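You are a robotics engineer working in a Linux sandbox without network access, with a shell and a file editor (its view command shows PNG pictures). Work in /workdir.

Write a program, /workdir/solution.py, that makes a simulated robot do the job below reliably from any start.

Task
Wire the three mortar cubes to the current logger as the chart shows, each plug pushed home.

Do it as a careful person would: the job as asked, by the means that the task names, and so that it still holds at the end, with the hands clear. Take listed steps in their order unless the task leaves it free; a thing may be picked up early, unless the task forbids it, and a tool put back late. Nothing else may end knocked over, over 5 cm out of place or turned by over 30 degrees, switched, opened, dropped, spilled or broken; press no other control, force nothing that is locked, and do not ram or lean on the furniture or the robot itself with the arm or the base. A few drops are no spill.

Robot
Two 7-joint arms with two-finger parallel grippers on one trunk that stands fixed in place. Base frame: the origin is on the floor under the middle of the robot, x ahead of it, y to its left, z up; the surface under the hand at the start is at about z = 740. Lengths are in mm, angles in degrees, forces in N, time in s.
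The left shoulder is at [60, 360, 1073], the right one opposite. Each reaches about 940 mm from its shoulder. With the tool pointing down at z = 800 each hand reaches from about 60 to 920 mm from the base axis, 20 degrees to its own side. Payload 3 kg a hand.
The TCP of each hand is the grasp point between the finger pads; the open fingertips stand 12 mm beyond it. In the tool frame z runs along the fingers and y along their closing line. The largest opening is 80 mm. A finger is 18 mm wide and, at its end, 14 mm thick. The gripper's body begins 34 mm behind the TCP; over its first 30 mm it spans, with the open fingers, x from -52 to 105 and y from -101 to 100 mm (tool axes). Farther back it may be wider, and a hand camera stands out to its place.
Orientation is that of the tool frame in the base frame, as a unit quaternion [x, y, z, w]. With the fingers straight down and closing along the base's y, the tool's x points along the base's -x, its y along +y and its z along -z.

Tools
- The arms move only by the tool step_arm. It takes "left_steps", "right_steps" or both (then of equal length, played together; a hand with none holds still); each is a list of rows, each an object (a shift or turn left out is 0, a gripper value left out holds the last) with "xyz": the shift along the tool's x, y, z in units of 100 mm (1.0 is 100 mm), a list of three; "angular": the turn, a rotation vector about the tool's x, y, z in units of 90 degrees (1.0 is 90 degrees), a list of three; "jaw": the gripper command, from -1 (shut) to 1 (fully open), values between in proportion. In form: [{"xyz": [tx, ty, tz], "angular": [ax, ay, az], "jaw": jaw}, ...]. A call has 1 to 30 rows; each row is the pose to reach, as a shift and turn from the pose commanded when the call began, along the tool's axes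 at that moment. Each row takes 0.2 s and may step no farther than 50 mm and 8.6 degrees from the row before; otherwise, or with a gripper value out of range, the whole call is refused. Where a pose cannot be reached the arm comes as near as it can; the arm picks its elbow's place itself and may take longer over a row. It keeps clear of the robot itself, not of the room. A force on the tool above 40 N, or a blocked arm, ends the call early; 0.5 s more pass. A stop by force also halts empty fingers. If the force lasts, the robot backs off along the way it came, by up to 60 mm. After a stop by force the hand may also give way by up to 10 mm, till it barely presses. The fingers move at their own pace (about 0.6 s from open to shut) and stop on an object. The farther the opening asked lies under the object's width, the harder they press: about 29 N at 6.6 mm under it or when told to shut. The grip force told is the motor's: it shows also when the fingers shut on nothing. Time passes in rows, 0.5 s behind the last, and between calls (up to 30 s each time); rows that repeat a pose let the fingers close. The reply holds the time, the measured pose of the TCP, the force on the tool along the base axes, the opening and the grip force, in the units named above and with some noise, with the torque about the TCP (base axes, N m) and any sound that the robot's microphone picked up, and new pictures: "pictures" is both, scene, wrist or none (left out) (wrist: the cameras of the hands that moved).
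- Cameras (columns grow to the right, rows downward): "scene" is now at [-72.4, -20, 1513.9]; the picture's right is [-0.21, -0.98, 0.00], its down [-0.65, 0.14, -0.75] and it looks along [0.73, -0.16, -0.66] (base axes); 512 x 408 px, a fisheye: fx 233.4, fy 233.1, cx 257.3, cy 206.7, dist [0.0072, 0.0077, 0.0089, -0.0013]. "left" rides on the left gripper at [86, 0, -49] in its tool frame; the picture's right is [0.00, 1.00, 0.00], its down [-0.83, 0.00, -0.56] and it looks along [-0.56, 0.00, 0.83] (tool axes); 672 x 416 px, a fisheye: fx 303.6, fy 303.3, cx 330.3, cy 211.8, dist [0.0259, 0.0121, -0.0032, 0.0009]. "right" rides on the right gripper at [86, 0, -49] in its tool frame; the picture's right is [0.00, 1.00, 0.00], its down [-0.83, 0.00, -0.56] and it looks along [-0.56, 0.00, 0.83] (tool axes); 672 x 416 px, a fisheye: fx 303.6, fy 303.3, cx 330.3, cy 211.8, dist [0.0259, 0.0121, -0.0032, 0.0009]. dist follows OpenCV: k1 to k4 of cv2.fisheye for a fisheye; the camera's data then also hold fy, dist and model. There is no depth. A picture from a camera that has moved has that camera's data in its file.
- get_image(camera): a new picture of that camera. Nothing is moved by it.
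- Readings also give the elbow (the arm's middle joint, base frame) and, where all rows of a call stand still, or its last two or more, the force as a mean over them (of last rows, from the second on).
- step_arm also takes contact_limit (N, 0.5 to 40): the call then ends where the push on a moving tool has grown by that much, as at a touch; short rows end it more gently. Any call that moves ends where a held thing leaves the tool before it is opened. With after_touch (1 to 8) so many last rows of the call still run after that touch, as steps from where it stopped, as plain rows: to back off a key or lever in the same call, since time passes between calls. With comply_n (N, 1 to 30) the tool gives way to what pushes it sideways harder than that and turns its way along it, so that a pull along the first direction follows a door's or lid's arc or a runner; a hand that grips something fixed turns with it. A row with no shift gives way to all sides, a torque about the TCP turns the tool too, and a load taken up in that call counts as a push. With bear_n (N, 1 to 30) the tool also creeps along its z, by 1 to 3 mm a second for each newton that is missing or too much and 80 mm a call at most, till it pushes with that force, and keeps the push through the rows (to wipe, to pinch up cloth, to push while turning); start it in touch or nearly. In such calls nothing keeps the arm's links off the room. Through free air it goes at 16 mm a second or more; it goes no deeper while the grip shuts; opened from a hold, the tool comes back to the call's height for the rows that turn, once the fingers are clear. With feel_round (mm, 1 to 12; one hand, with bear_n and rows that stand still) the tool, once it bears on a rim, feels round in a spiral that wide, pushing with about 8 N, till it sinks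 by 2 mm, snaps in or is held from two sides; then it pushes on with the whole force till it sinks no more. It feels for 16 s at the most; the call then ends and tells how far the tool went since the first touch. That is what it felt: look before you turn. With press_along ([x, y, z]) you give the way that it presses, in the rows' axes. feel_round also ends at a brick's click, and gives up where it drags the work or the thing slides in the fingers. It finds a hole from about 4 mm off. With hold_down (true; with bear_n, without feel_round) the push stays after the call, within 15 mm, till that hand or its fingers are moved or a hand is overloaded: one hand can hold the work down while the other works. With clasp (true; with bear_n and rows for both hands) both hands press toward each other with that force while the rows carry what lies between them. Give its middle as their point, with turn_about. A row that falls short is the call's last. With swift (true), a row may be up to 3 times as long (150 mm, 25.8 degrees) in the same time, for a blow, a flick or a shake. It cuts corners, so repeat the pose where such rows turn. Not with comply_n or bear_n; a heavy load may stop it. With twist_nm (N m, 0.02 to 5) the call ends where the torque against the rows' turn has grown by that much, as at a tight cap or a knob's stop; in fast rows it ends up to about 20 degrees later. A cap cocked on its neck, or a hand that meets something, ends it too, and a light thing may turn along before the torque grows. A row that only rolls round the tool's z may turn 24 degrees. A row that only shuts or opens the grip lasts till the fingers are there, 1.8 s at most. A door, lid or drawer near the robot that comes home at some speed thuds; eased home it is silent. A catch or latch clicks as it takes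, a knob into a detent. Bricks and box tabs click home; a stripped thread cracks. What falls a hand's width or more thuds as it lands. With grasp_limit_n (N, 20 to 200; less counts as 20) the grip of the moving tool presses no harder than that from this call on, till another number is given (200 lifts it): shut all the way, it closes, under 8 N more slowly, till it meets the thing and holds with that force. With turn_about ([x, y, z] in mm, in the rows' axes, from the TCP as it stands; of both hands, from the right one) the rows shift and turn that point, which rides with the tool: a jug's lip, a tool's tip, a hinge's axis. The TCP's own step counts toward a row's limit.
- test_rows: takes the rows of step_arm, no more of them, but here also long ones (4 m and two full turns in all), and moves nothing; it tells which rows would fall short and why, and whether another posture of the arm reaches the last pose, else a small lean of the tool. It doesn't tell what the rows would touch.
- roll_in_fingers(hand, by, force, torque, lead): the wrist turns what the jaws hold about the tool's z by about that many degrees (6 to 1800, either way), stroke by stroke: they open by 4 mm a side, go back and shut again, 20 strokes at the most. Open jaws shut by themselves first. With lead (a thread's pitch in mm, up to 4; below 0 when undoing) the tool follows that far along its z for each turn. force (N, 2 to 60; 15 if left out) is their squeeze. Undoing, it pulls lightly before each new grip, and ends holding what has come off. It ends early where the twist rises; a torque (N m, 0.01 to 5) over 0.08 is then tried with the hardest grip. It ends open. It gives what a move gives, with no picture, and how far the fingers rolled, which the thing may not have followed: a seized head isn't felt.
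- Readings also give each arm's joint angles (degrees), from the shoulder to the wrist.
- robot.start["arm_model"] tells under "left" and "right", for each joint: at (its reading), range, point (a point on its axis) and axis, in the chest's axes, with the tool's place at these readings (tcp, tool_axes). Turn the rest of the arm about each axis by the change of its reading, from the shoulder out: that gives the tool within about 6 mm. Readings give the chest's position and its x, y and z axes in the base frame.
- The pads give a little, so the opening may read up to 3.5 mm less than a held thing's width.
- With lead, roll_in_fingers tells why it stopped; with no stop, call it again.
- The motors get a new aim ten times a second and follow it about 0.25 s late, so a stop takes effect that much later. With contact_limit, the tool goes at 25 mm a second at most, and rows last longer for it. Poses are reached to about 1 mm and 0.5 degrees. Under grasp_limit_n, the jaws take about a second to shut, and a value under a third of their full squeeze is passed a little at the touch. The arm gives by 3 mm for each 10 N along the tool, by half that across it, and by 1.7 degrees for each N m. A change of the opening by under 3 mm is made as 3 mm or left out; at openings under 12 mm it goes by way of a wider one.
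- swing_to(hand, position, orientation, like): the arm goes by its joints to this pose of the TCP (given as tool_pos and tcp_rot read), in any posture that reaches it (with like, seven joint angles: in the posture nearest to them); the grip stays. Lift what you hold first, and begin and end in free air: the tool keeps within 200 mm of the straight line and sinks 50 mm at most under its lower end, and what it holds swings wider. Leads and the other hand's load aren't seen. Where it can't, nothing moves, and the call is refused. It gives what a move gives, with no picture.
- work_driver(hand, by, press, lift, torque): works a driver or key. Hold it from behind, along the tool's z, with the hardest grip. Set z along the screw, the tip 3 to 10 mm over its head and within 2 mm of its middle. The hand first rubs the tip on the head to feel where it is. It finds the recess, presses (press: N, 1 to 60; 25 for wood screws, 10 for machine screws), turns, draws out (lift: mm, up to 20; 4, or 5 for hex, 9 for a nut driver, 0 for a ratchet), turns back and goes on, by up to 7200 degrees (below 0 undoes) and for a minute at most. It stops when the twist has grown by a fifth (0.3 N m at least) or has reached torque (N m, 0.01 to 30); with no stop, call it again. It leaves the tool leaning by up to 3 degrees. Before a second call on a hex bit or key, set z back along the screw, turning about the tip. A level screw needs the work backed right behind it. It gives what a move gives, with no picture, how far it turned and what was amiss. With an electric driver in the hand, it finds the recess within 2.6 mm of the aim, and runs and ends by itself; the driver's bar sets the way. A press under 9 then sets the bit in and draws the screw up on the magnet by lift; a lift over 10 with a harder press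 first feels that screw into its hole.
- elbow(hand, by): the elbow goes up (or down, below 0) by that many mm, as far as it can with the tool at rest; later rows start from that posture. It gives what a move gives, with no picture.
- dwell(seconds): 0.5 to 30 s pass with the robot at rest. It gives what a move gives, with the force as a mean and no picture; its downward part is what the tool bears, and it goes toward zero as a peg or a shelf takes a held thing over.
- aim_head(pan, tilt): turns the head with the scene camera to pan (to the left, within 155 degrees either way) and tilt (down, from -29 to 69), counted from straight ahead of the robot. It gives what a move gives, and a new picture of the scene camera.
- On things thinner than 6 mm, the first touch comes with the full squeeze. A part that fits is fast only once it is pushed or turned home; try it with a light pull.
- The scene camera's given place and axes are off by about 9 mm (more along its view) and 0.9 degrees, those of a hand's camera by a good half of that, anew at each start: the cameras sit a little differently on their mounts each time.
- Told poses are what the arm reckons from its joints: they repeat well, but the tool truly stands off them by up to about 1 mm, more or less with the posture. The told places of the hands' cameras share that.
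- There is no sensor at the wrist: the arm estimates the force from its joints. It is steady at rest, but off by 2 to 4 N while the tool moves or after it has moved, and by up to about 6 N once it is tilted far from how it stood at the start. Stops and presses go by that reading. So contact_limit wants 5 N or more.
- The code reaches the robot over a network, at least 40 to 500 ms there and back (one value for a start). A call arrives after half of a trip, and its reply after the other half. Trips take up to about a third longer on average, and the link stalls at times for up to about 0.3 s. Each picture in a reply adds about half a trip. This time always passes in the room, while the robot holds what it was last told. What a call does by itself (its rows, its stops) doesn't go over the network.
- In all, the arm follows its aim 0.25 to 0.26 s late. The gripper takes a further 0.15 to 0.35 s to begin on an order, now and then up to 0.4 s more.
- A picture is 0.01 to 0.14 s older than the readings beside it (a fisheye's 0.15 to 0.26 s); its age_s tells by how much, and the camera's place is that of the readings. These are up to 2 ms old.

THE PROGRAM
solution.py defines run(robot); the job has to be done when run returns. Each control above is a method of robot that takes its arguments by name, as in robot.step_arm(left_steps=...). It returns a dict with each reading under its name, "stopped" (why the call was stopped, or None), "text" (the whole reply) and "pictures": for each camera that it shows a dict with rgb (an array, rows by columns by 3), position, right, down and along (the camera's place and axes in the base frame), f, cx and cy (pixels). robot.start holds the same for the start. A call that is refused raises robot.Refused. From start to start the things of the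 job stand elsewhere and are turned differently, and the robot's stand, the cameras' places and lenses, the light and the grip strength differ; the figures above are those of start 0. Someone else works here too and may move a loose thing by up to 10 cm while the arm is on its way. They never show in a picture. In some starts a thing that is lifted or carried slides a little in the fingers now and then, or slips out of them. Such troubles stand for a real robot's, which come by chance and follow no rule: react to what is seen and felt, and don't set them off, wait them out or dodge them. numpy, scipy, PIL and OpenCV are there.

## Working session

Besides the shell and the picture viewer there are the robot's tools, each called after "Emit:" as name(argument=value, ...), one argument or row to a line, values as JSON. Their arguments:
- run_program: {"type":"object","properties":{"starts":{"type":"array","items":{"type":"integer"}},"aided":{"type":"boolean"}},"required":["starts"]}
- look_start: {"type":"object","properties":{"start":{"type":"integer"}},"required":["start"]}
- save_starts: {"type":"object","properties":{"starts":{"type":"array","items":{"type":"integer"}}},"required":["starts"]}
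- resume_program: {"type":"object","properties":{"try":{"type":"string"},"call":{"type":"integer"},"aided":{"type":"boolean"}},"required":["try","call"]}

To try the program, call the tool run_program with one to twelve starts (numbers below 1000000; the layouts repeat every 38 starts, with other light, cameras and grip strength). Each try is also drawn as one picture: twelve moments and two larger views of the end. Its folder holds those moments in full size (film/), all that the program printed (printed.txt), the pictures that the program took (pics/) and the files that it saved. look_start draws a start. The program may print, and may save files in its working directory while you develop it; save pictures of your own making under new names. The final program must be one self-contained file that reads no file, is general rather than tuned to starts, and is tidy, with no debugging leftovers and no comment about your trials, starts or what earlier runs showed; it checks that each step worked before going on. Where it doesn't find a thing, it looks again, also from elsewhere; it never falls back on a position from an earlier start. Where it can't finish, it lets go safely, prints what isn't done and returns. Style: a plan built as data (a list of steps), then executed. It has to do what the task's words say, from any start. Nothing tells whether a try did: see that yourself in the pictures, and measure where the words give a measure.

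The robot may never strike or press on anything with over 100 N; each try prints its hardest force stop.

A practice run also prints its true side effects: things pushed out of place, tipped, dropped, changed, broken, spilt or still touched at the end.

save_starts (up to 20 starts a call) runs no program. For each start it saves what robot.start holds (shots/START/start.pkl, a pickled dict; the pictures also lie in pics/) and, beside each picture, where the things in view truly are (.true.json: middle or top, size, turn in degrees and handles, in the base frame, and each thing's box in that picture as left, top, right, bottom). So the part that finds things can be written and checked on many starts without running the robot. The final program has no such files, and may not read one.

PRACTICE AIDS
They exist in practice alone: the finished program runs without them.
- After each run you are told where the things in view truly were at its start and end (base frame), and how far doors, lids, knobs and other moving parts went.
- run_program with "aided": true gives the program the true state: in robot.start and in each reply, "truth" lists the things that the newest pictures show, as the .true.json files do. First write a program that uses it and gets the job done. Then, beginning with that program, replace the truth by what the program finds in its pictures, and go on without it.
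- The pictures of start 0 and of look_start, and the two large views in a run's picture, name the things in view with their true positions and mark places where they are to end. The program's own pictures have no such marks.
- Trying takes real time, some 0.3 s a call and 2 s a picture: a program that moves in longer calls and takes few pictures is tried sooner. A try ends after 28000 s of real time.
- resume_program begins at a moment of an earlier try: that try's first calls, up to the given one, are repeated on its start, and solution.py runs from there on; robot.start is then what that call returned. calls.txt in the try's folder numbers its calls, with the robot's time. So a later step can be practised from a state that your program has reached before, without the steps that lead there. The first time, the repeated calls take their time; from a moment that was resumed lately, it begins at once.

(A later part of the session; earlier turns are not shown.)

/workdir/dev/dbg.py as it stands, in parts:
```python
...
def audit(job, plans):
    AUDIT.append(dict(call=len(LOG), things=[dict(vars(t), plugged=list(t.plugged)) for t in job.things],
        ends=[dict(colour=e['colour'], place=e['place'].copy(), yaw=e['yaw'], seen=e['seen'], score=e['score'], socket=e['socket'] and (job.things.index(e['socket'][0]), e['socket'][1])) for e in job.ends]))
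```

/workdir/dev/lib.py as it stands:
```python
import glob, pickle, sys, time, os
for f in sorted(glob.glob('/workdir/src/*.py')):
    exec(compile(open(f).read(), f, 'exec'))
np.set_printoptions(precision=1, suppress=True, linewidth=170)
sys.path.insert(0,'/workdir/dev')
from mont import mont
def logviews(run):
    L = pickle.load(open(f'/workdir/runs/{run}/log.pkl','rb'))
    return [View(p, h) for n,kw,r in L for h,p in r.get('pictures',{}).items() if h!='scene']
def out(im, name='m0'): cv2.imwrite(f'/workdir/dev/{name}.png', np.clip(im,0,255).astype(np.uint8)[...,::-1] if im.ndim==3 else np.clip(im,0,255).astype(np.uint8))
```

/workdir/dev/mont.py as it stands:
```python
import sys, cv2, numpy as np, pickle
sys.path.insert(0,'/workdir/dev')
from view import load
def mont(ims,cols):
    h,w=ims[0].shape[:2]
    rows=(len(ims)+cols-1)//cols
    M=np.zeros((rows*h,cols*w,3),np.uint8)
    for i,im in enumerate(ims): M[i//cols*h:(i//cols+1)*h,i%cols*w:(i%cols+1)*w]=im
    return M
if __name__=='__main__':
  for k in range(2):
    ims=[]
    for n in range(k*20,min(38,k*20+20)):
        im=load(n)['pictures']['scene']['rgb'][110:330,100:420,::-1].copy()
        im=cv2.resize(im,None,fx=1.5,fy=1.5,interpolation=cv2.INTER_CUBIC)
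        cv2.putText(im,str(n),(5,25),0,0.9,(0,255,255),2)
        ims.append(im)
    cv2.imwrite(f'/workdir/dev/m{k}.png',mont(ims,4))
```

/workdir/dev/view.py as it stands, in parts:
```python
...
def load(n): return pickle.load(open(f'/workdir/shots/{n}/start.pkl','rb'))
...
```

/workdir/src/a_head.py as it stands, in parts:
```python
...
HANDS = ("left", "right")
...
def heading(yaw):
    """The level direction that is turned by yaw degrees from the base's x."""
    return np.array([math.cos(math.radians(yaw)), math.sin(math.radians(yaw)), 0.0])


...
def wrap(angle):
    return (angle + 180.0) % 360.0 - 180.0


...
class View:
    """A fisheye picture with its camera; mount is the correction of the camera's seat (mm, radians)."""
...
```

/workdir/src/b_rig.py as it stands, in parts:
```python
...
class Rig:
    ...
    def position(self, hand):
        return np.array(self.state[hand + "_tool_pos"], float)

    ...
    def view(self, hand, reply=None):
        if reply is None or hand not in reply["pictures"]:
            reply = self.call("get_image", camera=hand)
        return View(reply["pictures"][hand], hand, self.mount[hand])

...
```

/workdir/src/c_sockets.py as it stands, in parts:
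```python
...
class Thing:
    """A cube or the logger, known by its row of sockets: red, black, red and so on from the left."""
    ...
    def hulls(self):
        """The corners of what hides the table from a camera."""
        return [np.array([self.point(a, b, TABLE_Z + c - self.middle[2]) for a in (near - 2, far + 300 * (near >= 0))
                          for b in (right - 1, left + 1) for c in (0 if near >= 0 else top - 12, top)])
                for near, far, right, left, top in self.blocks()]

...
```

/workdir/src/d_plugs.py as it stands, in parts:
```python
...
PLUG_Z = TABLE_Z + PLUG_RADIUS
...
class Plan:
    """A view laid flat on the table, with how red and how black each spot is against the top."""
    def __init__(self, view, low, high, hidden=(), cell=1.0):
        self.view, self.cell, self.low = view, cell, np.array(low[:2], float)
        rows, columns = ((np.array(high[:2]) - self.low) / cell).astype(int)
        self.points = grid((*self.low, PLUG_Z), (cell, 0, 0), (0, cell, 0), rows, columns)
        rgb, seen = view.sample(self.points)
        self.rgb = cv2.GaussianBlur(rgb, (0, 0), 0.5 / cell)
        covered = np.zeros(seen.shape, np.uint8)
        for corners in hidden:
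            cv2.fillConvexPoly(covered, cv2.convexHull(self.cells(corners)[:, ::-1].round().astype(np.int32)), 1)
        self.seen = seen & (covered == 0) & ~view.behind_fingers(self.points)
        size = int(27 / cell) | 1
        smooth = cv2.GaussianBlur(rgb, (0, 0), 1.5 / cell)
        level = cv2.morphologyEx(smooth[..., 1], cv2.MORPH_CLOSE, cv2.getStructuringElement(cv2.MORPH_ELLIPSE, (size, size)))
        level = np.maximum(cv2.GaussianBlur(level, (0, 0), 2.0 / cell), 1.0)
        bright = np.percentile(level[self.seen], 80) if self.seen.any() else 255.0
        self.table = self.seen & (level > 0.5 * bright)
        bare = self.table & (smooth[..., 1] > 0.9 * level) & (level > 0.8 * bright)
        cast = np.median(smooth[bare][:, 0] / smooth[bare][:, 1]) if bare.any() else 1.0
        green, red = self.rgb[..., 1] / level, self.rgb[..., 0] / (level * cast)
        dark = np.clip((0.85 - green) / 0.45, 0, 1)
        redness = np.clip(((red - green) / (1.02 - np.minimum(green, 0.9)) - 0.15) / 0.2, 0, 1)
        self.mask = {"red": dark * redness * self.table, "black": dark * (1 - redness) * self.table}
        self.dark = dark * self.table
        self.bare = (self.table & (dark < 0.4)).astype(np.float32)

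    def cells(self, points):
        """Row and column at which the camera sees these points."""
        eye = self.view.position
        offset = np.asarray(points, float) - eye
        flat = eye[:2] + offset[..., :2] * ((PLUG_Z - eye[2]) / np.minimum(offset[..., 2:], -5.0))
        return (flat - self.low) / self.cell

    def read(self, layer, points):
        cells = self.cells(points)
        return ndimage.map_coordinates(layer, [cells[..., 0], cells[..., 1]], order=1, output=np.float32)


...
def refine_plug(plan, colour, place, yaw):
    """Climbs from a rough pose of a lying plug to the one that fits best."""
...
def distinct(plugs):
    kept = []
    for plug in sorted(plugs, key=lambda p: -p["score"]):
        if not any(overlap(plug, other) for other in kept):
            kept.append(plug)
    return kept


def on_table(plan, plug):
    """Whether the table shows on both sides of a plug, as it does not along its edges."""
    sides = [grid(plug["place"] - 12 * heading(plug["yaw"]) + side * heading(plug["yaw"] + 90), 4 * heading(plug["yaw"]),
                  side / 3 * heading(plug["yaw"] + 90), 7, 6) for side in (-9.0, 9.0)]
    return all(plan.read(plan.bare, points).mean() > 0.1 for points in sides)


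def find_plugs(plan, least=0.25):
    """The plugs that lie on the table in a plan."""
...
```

View /workdir/dev/m0.png

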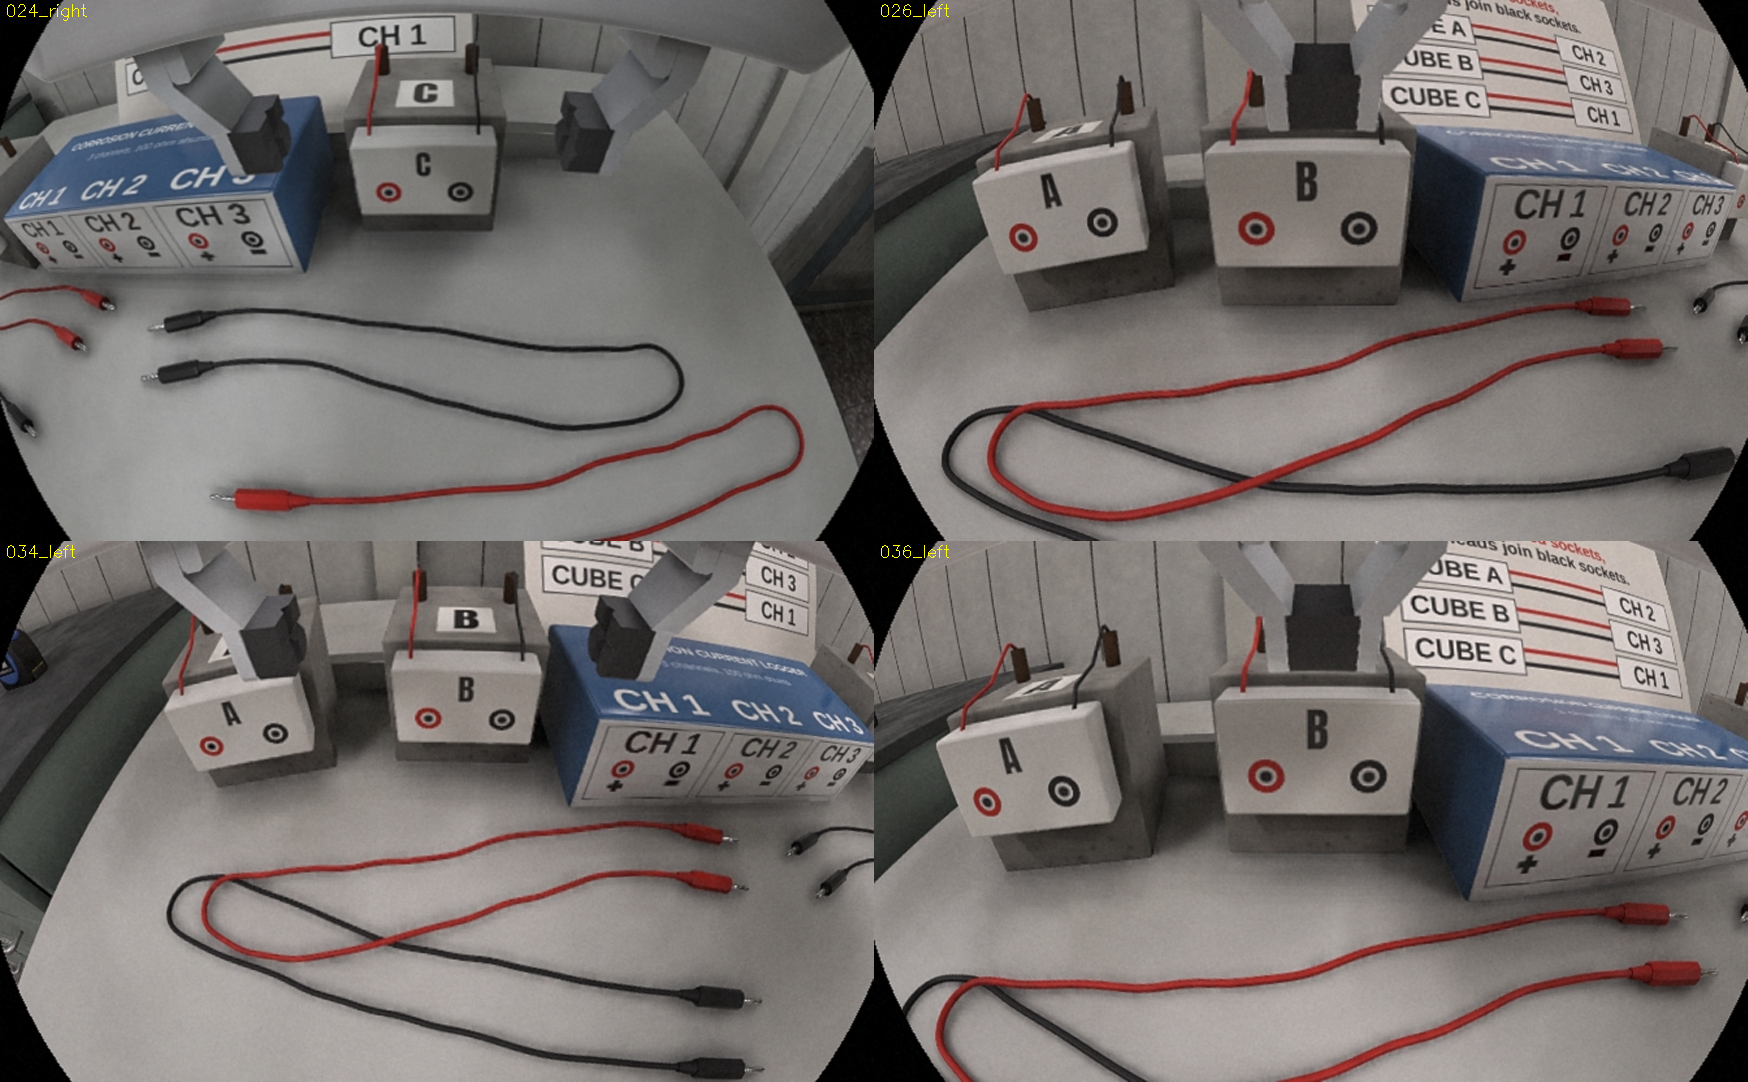

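```bash
cd /workdir/dev && cat > t9.py <<'E'
from lib import *
def truth_of(L, i):
    """latest known truth for plugs up to call i"""
    for j in range(i,-1,-1):
        t=L[j][2].get('truth')
        if t: return t
run=sys.argv[1]; L=pickle.load(open(f'/workdir/runs/{run}/log.pkl','rb'))
mount,A=pickle.load(open(f'/workdir/runs/{run}/audit.pkl','rb'))
ims=[]
for a in sys.argv[2:]:
    i=int(a[:-1])-1; h={'l':'left','r':'right'}[a[-1]]
    v=View(L[i][2]['pictures'][h],h,mount[h])
    c=v.position
    x0,y0=340,c[1]-230
    p=Plan(v,(x0,y0),(760,y0+460),(),0.5)
    im=p.rgb[::-1,::-1].copy()
    for t in truth_of(L,i):
        if 'plug' in t['name']:
            m=np.array(t.get('middle') or t.get('top')); r,cc=p.cells(m)
            cv2.circle(im,(int(im.shape[1]-1-cc),int(im.shape[0]-1-r)),3,(0,255,0),-1)
    ims.append(im)
out(mont([np.clip(i,0,255).astype(np.uint8) for i in ims],2))
E
python3 - <<'E'
import pickle
L=pickle.load(open('/workdir/runs/009_start0/log.pkl','rb'))
print([ (i+1,list(r['pictures'])) for i,(n,k,r) in enumerate(L) if r.get('pictures') and 228<i<312])
print(L[232][2]['truth'][:3])
E
```

```text
[(231, ['left']), (233, ['right', 'left']), (235, ['right']), (236, ['right', 'left']), (238, ['right']), (239, ['right']), (247, ['right', 'left']), (249, ['right']), (250, ['right']), (258, ['right', 'left']), (260, ['right']), (261, ['right']), (269, ['right', 'left']), (271, ['right']), (272, ['right']), (280, ['right', 'left']), (282, ['right']), (283, ['right']), (291, ['right', 'left']), (293, ['right']), (295, ['right']), (301, ['right']), (305, ['right']), (307, ['right', 'left']), (309, ['left']), (310, ['left'])]
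[{'name': 'red lead', 'centre': [422.0, 201.0, 742.0], 'corners': [[425.0, 44.0, 746.0], [468.0, 41.0, 746.0], [418.0, 345.0, 742.0], [390.0, 340.0, 742.0]], 'top_z': 746.0}, {'name': 'red plug', 'centre': [429.0, 12.0, 746.0], 'size': [11.0, 11.0, 48.0], 'yaw': 8.0, 'tilt': 90, 'foot_top_z': [740.0, 752.0]}, {'name': 'red plug', 'centre': [471.0, 9.0, 746.0], 'size': [11.0, 11.0, 48.0], 'yaw': 5.0, 'tilt': 90, 'foot_top_z': [740.0, 752.0]}]
```

```bash
cd /workdir/dev && sed -i "s/t.get('middle') or t.get('top')/t['centre']/" t9.py && python3 t9.py 009_start0 233r 235r 293r 309l
```

```text
(no output)
```

View /workdir/dev/m0.png

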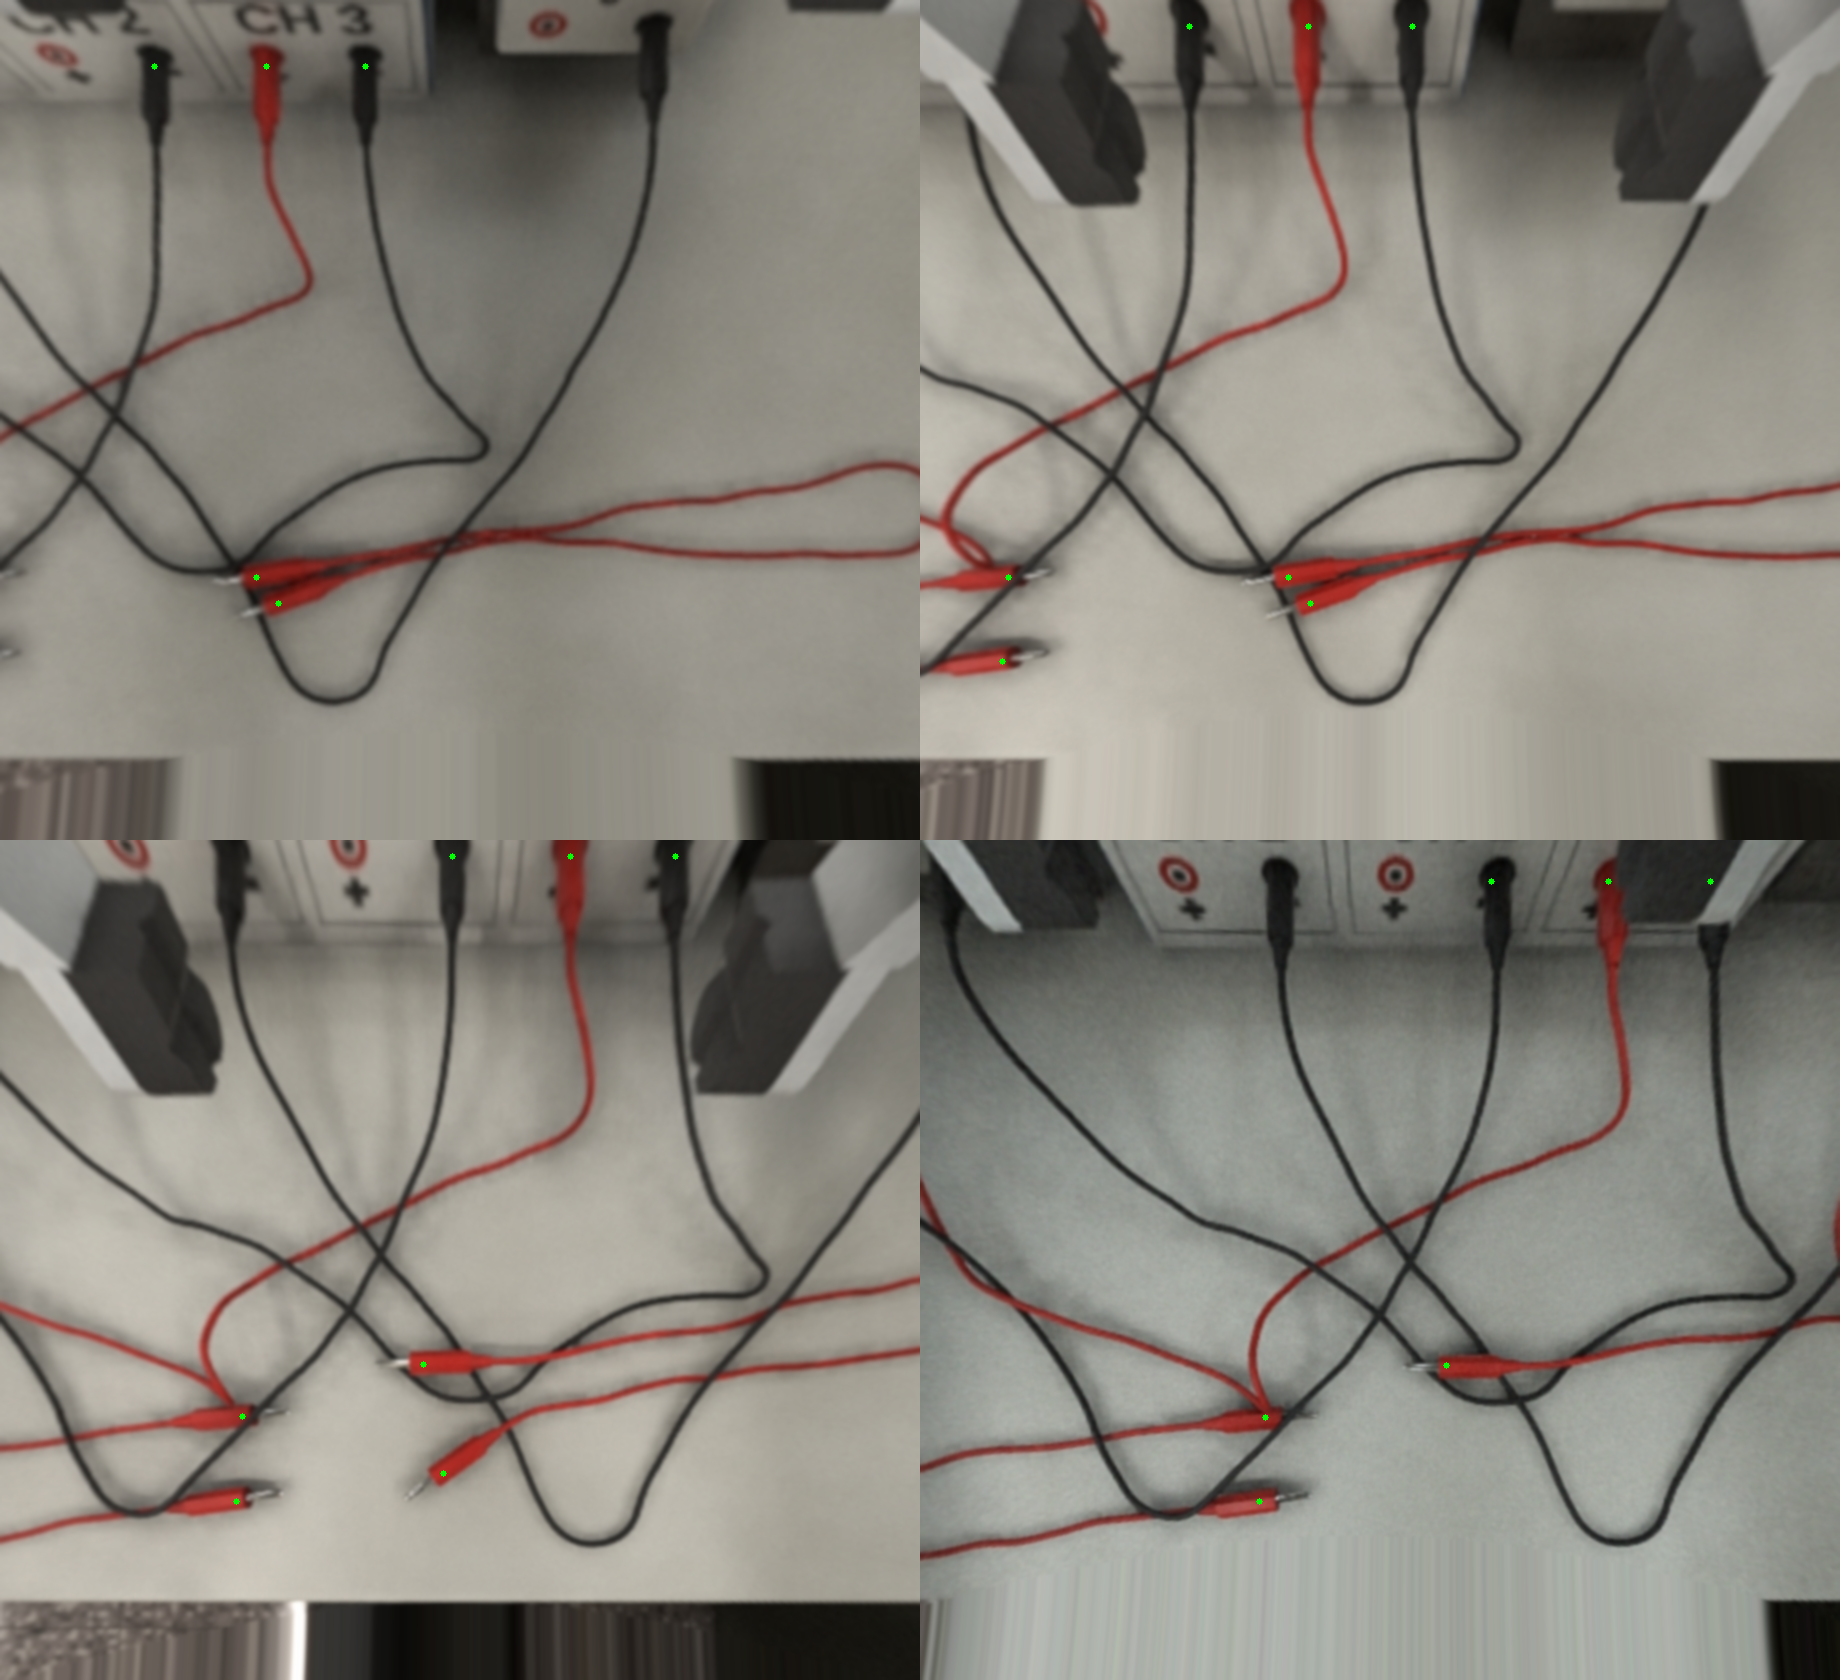

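```bash
cd /workdir/dev && cat > t10.py <<'E'
from lib import *
run='009_start0'; L=pickle.load(open(f'/workdir/runs/{run}/log.pkl','rb'))
mount,A=pickle.load(open(f'/workdir/runs/{run}/audit.pkl','rb'))
ims=[]
for a in ['233r','235r','233l']:
    i=int(a[:-1])-1; h={'l':'left','r':'right'}[a[-1]]
    v=View(L[i][2]['pictures'][h],h,mount[h])
    p=Plan(v,(420,-260),(540,-80),(),0.5)
    print(a,[(q['colour'],q['place'][:2],round(q['yaw']),round(q['score'],2)) for q in find_plugs(p,0.1)])
    for t in L[i][2]['truth']:
        if t['name']=='red plug' and t['centre'][1]<-100 and t['centre'][2]<760:
            yaw=t['yaw']+90; pl=np.array(t['centre'])-9*heading(yaw); pl[2]=PLUG_Z
            q=refine_plug(p,'red',pl,yaw); print('  true',t['centre'],pl,yaw,q['place'],q['yaw'],q['score'],on_table(p,q))
    for im in (p.rgb, np.dstack([p.mask['red']*255]*3), np.dstack([p.mask['black']*255]*3)):
        ims.append(cv2.resize(np.clip(im[::-1,::-1],0,255).astype(np.uint8),None,fx=1.5,fy=1.5))
out(mont(ims,3))
for a in A:
    if a['call']==233: print([(e['colour'][0],e['place'][:2],round(e['score'],2)) for e in a['ends'] if not e['socket']])
E
python3 t10.py
```

```text
233r [('red', array([ 475.7, -173.3]), 107, 0.53), ('red', array([ 482.9, -204.4]), -82, 0.5), ('red', array([ 491.1, -245.7]), -84, 0.42)]
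  true [458.0, -142.0, 746.0] [ 460.9 -150.5  745.5] 109.0 [ 463.5 -157.2  745.5] 113.5 -0.6062926054000854 True
  true [471.0, -131.0, 746.0] [ 469.4 -122.1  745.5] -80.0 [ 473.9 -124.8  745.5] -94.5 -1.0717815160751343 True
235r [('red', array([ 482. , -204.7]), -71, 0.5), ('red', array([ 490.4, -244.7]), -85, 0.49), ('red', array([ 474.4, -170.7]), 108, 0.39)]
  true [458.0, -142.0, 746.0] [ 460.9 -150.5  745.5] 109.0 [ 464.1 -158.   745.5] 112.5 -0.29701223969459534 True
  true [471.0, -131.0, 746.0] [ 469.4 -122.1  745.5] -80.0 [ 473.9 -125.1  745.5] -92.0 -1.059597134590149 True
233l [('red', array([ 481.7, -200.3]), -84, 0.55), ('red', array([ 465.2, -148.4]), 100, 0.5), ('red', array([ 472.8, -141.6]), 100, 0.36), ('red', array([ 490.8, -241.4]), -84, 0.24), ('red', array([ 473.7, -173.7]), 114, 0.23)]
  true [458.0, -142.0, 746.0] [ 460.9 -150.5  745.5] 109.0 [ 465.3 -152.4  745.5] 104.0 0.3717500865459442 True
  true [471.0, -131.0, 746.0] [ 469.4 -122.1  745.5] -80.0 [ 470.5 -129.2  745.5] -85.0 -0.47627338767051697 True
[('r', array([470.1,  15.5]), np.float64(0.73)), ('r', array([429. ,  19.5]), np.float64(0.65)), ('r', array([ 482.8, -204.7]), np.float64(0.46)), ('r', array([ 476.6, -176.4]), np.float64(0.54))]
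```

View /workdir/dev/m0.png

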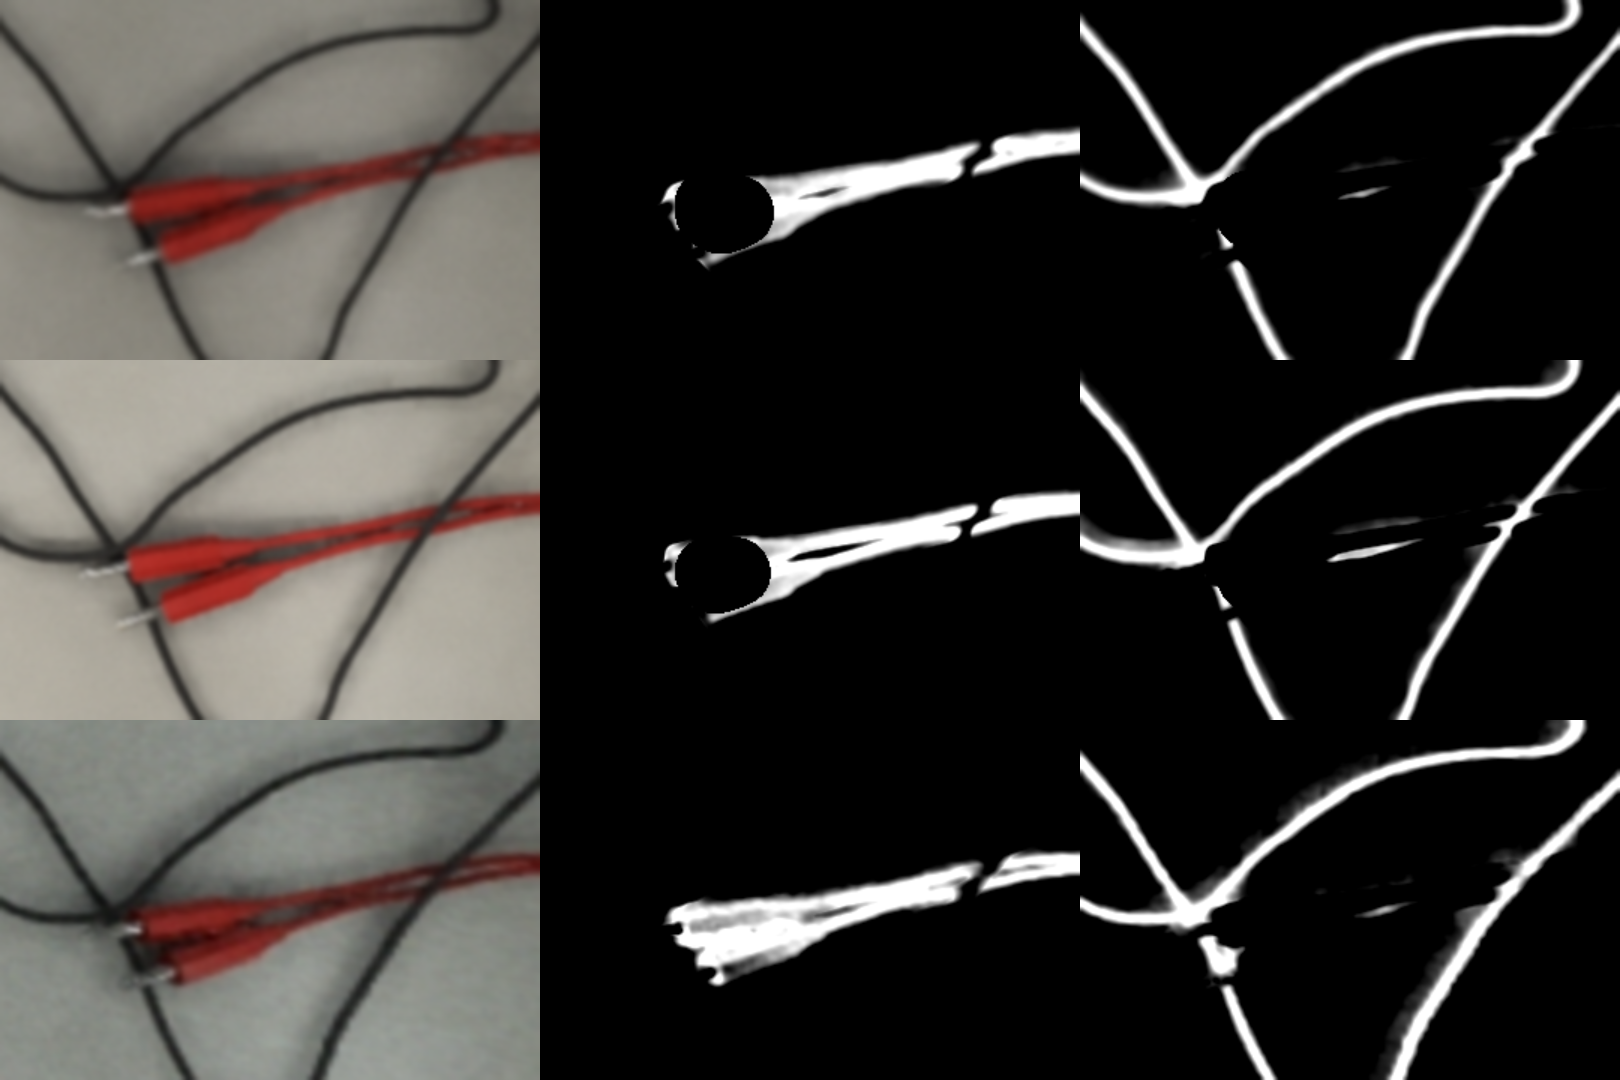

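```bash
cd /workdir/dev && cat > bench.py <<'E'
# benchmark of plug finding on the logged table views: python3 bench.py [-s stride] RUN...
from lib import *
from multiprocessing import Pool
def things_at(A, call):
    best=None
    for a in A:
        if a['call']<=call or best is None: best=a
    res=[]
    for d in best['things']:
        t=Thing.__new__(Thing); t.__dict__.update(d); res.append(t)
    return res
def cases(run):
    L=pickle.load(open(f'/workdir/runs/{run}/log.pkl','rb'))
    mount,A=pickle.load(open(f'/workdir/runs/{run}/audit.pkl','rb'))
    for a in A:
        r=L[a['call']-1][2]
        if len(r.get('pictures',{}))==2 and 'truth' in r:
            yield run,a['call'],r,mount,things_at(A,a['call'])
def plans_of(r,mount,things):
    x=things[0].middle[0]
    hid=[h for t in things for h in t.hulls()]
    vs=[View(r['pictures'][h],h,mount[h]) for h in HANDS]
    return [Plan(v,(x-390,v.position[1]-330),(x+40,v.position[1]+330),hid) for v in vs]
def one(case):
    run,call,r,mount,things=case
    plans=plans_of(r,mount,things)
    plugs=[p for plan in plans for p in find_plugs(plan)]
    for p in plugs: p['score']-=0.0003*np.linalg.norm((p['place']-p['plan'].view.position)[:2])
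    plugs=distinct(plugs)
    res=[]; used=set()
    for t in r['truth']:
        if 'plug' in t['name'] and t['centre'][2]<765:
            c=np.array(t['centre']); best=None
            for k,p in enumerate(plugs):
                e=(p['place']+9*heading(p['yaw'])-c)[:2]; dy=abs(wrap(2*(p['yaw']-t['yaw']-90))/2)
                if p['colour'] in t['name'] and np.linalg.norm(e)<7+0.8*(c[2]-745) and dy<20: best=(k,np.linalg.norm(e),dy)
            if best: used.add(best[0]); res.append(('T',run,call,t['name'],c,plugs[best[0]]['score'],best[1],best[2]))
            else: res.append(('M',run,call,t['name'],c,0,0,0))
    for k,p in enumerate(plugs):
        if k not in used: res.append(('F',run,call,p['colour'],p['place'],p['score'],p['yaw'],0))
    return res
if __name__=='__main__':
    a=sys.argv[1:]; stride=1
    if a[0]=='-s': stride=int(a[1]); a=a[2:]
    R=[]
    with Pool(2) as pool:
        for run in a:
            R+=sum(pool.map(one,list(cases(run))[::stride]),[])
    pickle.dump(R,open('bench.pkl','wb'))
    T=np.array([r[5:] for r in R if r[0]=='T'])
    print('true',len(T),'score pct 1,5,25,50',np.percentile(T[:,0],[1,5,25,50]).round(2).tolist(),'err 50,95',np.percentile(T[:,1],[50,95]),'yaw',np.percentile(T[:,2],[50,95]))
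    F=sorted([r for r in R if r[0]=='F'],key=lambda r:-r[5]); M=[r for r in R if r[0]=='M']
    print('missed',len(M),'false',len(F),'>0.4',sum(r[5]>0.4 for r in F))
    def uniq(rs,n):
        seen=[]
        for r in rs:
            if not any(r[1]==s[1] and np.linalg.norm(r[4]-s[4])<6 for s in seen):
                seen.append(r)
                if len(seen)<=n: print(' ',r[0],r[1],r[2],r[3],r[4],round(r[5],2),round(r[6]))
    uniq(M,10); uniq(F,10); uniq(sorted([r for r in R if r[0]=='T'],key=lambda r:r[5])[:60],8)
E
time python3 bench.py 009_start0 009_start5 009_start7 009_start10
```

```text
true 283 score pct 1,5,25,50 [0.58, 0.64, 0.79, 0.83] err 50,95 [1.6 2.6] yaw [0.5 3. ]
missed 24 false 72 >0.4 63
  M 009_start0 162 red plug [ 549. -148.  746.] 0 0
  M 009_start0 175 red plug [ 459. -142.  746.] 0 0
  M 009_start0 175 red plug [ 472. -131.  746.] 0 0
  M 009_start0 203 red plug [422.   5. 746.] 0 0
  M 009_start0 291 red plug [497. -81. 748.] 0 0
  F 009_start10 9 black [ 560.4 -131.9  745.5] 0.91 108
  F 009_start7 74 black [ 705.8 -150.1  745.5] 0.9 107
  F 009_start10 68 black [ 598.5 -118.1  745.5] 0.9 108
  F 009_start10 68 black [ 527.9 -130.6  745.5] 0.9 109
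  F 009_start5 9 black [633.9 -45.7 745.5] 0.9 108
  F 009_start7 74 black [ 743.7 -138.3  745.5] 0.88 107
  F 009_start5 69 black [596.5 -59.2 745.5] 0.88 108
  F 009_start0 63 black [ 588.5 -189.5  745.5] 0.87 86
  F 009_start0 80 black [ 628.4 -189.8  745.5] 0.85 87
  F 009_start5 122 black [563.2 -56.6 745.5] 0.84 109
  T 009_start5 86 red plug [636. 108. 746.] 0.37 1
  T 009_start0 49 red plug [577.  10. 746.] 0.43 2
  T 009_start0 175 black plug [ 514. -136.  747.] 0.58 2
  T 009_start0 93 red plug [462.   8. 746.] 0.58 2
  T 009_start0 269 red plug [429.  12. 746.] 0.61 3
  T 009_start5 173 red plug [ 547. -135.  746.] 0.62 1
  T 009_start5 147 red plug [441.  44. 746.] 0.62 1
  T 009_start0 162 black plug [562. -59. 746.] 0.62 2
real	0m22.619s
user	0m36.111s
sys	0m1.913s
```

```bash
cd /workdir/dev && python3 - <<'E'
import pickle
L=pickle.load(open('/workdir/runs/009_start10/log.pkl','rb'))
for i in (8,67):
    print(i, list(L[i][2]['pictures']))
    for t in L[i][2]['truth']: print('  ',t['name'],t['centre'],t.get('yaw'),t.get('tilt'))
E
```

```text
8 ['right', 'left']
   red lead [471.0, 226.0, 742.0] None None
   red plug [394.0, 49.0, 746.0] -17.0 90
   red plug [432.0, 37.0, 746.0] -13.0 90
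   black lead [385.0, 128.0, 743.0] None None
   black plug [414.0, -57.0, 746.0] 13.0 90
   black plug [453.0, -47.0, 746.0] 13.0 90
   red lead [564.0, 152.0, 742.0] None None
   red plug [509.0, -34.0, 746.0] -10.0 90
   red plug [548.0, -41.0, 746.0] -10.0 90
   black lead [441.0, -323.0, 742.0] None None
   black plug [388.0, -137.0, 746.0] 10.0 90
   black plug [427.0, -130.0, 746.0] 10.0 90
   red lead [535.0, -433.0, 742.0] None None
   red plug [476.0, -249.0, 746.0] 12.0 90
   red plug [515.0, -241.0, 746.0] 17.0 90
   black lead [565.0, -301.0, 744.0] None None
67 ['right', 'left']
   red lead [471.0, 226.0, 742.0] None None
   red plug [394.0, 49.0, 746.0] -17.0 90
   red plug [432.0, 37.0, 746.0] -13.0 90
   black lead [385.0, 128.0, 743.0] None None
   black plug [414.0, -57.0, 746.0] 13.0 90
   black plug [453.0, -47.0, 746.0] 13.0 90
   red lead [564.0, 152.0, 742.0] None None
   red plug [509.0, -34.0, 746.0] -10.0 90
   red plug [548.0, -41.0, 746.0] -10.0 90
   black lead [441.0, -323.0, 742.0] None None
   black plug [388.0, -137.0, 746.0] 10.0 90
   black plug [427.0, -130.0, 746.0] 10.0 90
   red lead [535.0, -433.0, 742.0] None None
   red plug [476.0, -249.0, 746.0] 12.0 90
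   red plug [515.0, -241.0, 746.0] 12.0 90
   black lead [558.0, -304.0, 744.0] None None
```

```bash
cd /workdir && python3 - <<'E'
import re
s=open('dev/bench.py').read()
s=s.replace("""    for k,p in enumerate(plugs):
        if k not in used: res""","""    spare=2 if r['truth'][-1]['name']=='black lead' else 1 if r['truth'][-2]['name']=='black lead' else 0
    spare-=0
    for k,p in enumerate(plugs):
        if k not in used and p['colour']=='black' and spare>0 and p['score']>0.6: spare-=1; continue
        if k not in used: res""")
open('dev/bench.py','w').write(s)
s=open('src/d_plugs.py').read()
old=s[s.index("        size = int(27 / cell) | 1"):s.index("    def cells(self, points):")]
new='''        coarse = cv2.resize(cv2.GaussianBlur(rgb, (0, 0), 1.5 / cell), None, fx=cell / 2, fy=cell / 2, interpolation=cv2.INTER_AREA)
        level = cv2.morphologyEx(coarse[..., 1], cv2.MORPH_CLOSE, cv2.getStructuringElement(cv2.MORPH_ELLIPSE, (23, 23)))
        level = np.maximum(cv2.resize(cv2.GaussianBlur(level, (0, 0), 1.5), (columns, rows)), 1.0)
        bright = np.percentile(level[self.seen], 80) if self.seen.any() else 255.0
        self.table = self.seen & (level > 0.5 * bright)
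        bare = self.table & (self.rgb[..., 1] > 0.9 * level) & (level > 0.8 * bright)
        cast = np.median(self.rgb[bare][:, 0] / self.rgb[bare][:, 1]) if bare.any() else 1.0
        green, red = self.rgb[..., 1] / level, self.rgb[..., 0] / (level * cast)
        reds = np.clip((red - green - 0.1) / 0.38, 0, 1)
        blacks = np.clip((0.76 - red) / 0.4, 0, 1) * np.clip(1.3 - 6 * (red - green), 0, 1)
        self.mask = {"red": reds * self.table, "black": blacks * self.table}
        self.dark = np.maximum(np.clip((0.8 - green) / 0.42, 0, 1), reds) * self.table
        self.bare = (self.table & (self.dark < 0.4)).astype(np.float32)

'''
s=s.replace(old,new)
open('src/d_plugs.py','w').write(s)
E
cd dev; time python3 bench.py 009_start0 009_start5 009_start7 009_start10; python3 t10.py
```

```text
true 303 score pct 1,5,25,50 [0.59, 0.65, 0.79, 0.84] err 50,95 [1.4 2.7] yaw [0.5 3. ]
missed 4 false 12 >0.4 4
  M 009_start0 162 red plug [ 549. -148.  746.] 0 0
  M 009_start0 203 red plug [ 458. -142.  746.] 0 0
  M 009_start0 291 red plug [497. -81. 748.] 0 0
  F 009_start0 162 red [ 547.  -157.3  745.5] 0.83 80
  F 009_start0 307 red [497.1 -92.2 745.5] 0.78 91
  F 009_start7 89 black [ 743.6 -137.4  745.5] 0.54 108
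  F 009_start0 203 red [ 463.7 -160.2  745.5] 0.38 110
  F 009_start5 86 black [595.1 -62.6 745.5] 0.32 111
  F 009_start0 218 red [ 490.3 -248.4  745.5] 0.3 96
  F 009_start0 247 red [ 483.7 -203.9  745.5] 0.25 -83
  F 009_start0 162 black [511.4 -94.5 745.5] 0.24 -138
  F 009_start0 218 red [492.9 -12.3 745.5] 0.23 42
  T 009_start0 280 red plug [ 457. -142.  746.] 0.54 4
  T 009_start0 203 red plug [ 473. -131.  746.] 0.57 2
  T 009_start0 162 black plug [562. -59. 746.] 0.59 4
  T 009_start0 291 red plug [471.   9. 746.] 0.61 1
  T 009_start0 247 red plug [429.  12. 746.] 0.62 2
  T 009_start0 147 black plug [520. -56. 746.] 0.65 1
  T 009_start0 203 black plug [552.  27. 746.] 0.66 1
  T 009_start0 107 black plug [518.  12. 746.] 0.67 1
233r [('red', array([ 461.4, -149.6]), 110, 0.76), ('red', array([ 473.3, -139.5]), 100, 0.73), ('red', array([ 480.6, -196.5]), 105, 0.2), ('red', array([ 491. , -245.7]), -86, 0.13)]
  true [458.0, -142.0, 746.0] [ 460.9 -150.5  745.5] 109.0 [ 461.5 -149.7  745.5] 110.0 0.7599049210548401 True
  true [471.0, -131.0, 746.0] [ 469.4 -122.1  745.5] -80.0 [ 472.6 -130.5  745.5] -89.5 -0.08777803182601929 True
235r [('red', array([ 461.9, -149.6]), 110, 0.9), ('red', array([ 473.6, -138.7]), 100, 0.89), ('red', array([ 490.3, -244.6]), -84, 0.29), ('red', array([ 481.4, -203.9]), -72, 0.28)]
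  true [458.0, -142.0, 746.0] [ 460.9 -150.5  745.5] 109.0 [ 461.8 -149.6  745.5] 110.0 0.8978121280670166 True
  true [471.0, -131.0, 746.0] [ 469.4 -122.1  745.5] -80.0 [ 472.6 -130.4  745.5] -84.5 0.005108043551445007 True
233l [('red', array([ 473.6, -143.5]), 99, 0.65), ('red', array([ 461.7, -153.2]), 110, 0.61)]
  true [458.0, -142.0, 746.0] [ 460.9 -150.5  745.5] 109.0 [ 461.7 -153.1  745.5] 110.5 0.6127305030822754 True
  true [471.0, -131.0, 746.0] [ 469.4 -122.1  745.5] -80.0 [ 473.  -130.5  745.5] -93.5 -0.2480235993862152 True
[('r', array([470.1,  15.5]), np.float64(0.73)), ('r', array([429. ,  19.5]), np.float64(0.65)), ('r', array([ 482.8, -204.7]), np.float64(0.46)), ('r', array([ 476.6, -176.4]), np.float64(0.54))]
real	0m22.909s
user	0m35.215s
sys	0m2.096s
```

```bash
cd /workdir/dev && cat > sv.py <<'E'
# show logged views: python3 sv.py RUN COLS ZOOM x0,y0,x1,y1 CALLh ...
from lib import *
run,cols,z=sys.argv[1],int(sys.argv[2]),float(sys.argv[3]); a=sys.argv[4:]
crop=[int(v) for v in a.pop(0).split(',')] if ',' in a[0] else [0,0,672,416]
L=pickle.load(open(f'/workdir/runs/{run}/log.pkl','rb'))
ims=[]
for k in a:
    h={'l':'left','r':'right'}.get(k[-1]); i=int(k.rstrip('lr'))-1
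    P=L[i][2]['pictures']; im=np.ascontiguousarray(P[h or list(P)[0]]['rgb'][::-1,::-1][crop[1]:crop[3],crop[0]:crop[2]])
    im=cv2.resize(im,None,fx=z,fy=z,interpolation=cv2.INTER_CUBIC); cv2.putText(im,k,(5,16),0,0.55,(255,255,0),1); ims.append(im)
out(mont(ims,cols))
E
python3 - <<'E'
import pickle
L=pickle.load(open('/workdir/runs/009_start0/log.pkl','rb'))
f=[i for i,(n,k,r) in enumerate(L) if 'feel_round' in k]
for i in f: print(i+1,[j+1 for j in range(i-3,i+4) if L[j][2].get('pictures')], end='; ')
E
python3 sv.py 009_start0 4 1.5 186,0,486,300 74 101 156 227 78 105 160 231
```

```text
76 [74, 78]; 103 [101, 105]; 118 [116, 120]; 143 [141, 145]; 158 [156, 160]; 185 [183, 187]; 214 [212, 216]; 229 [227, 231]; 303 [301, 305]; 
```

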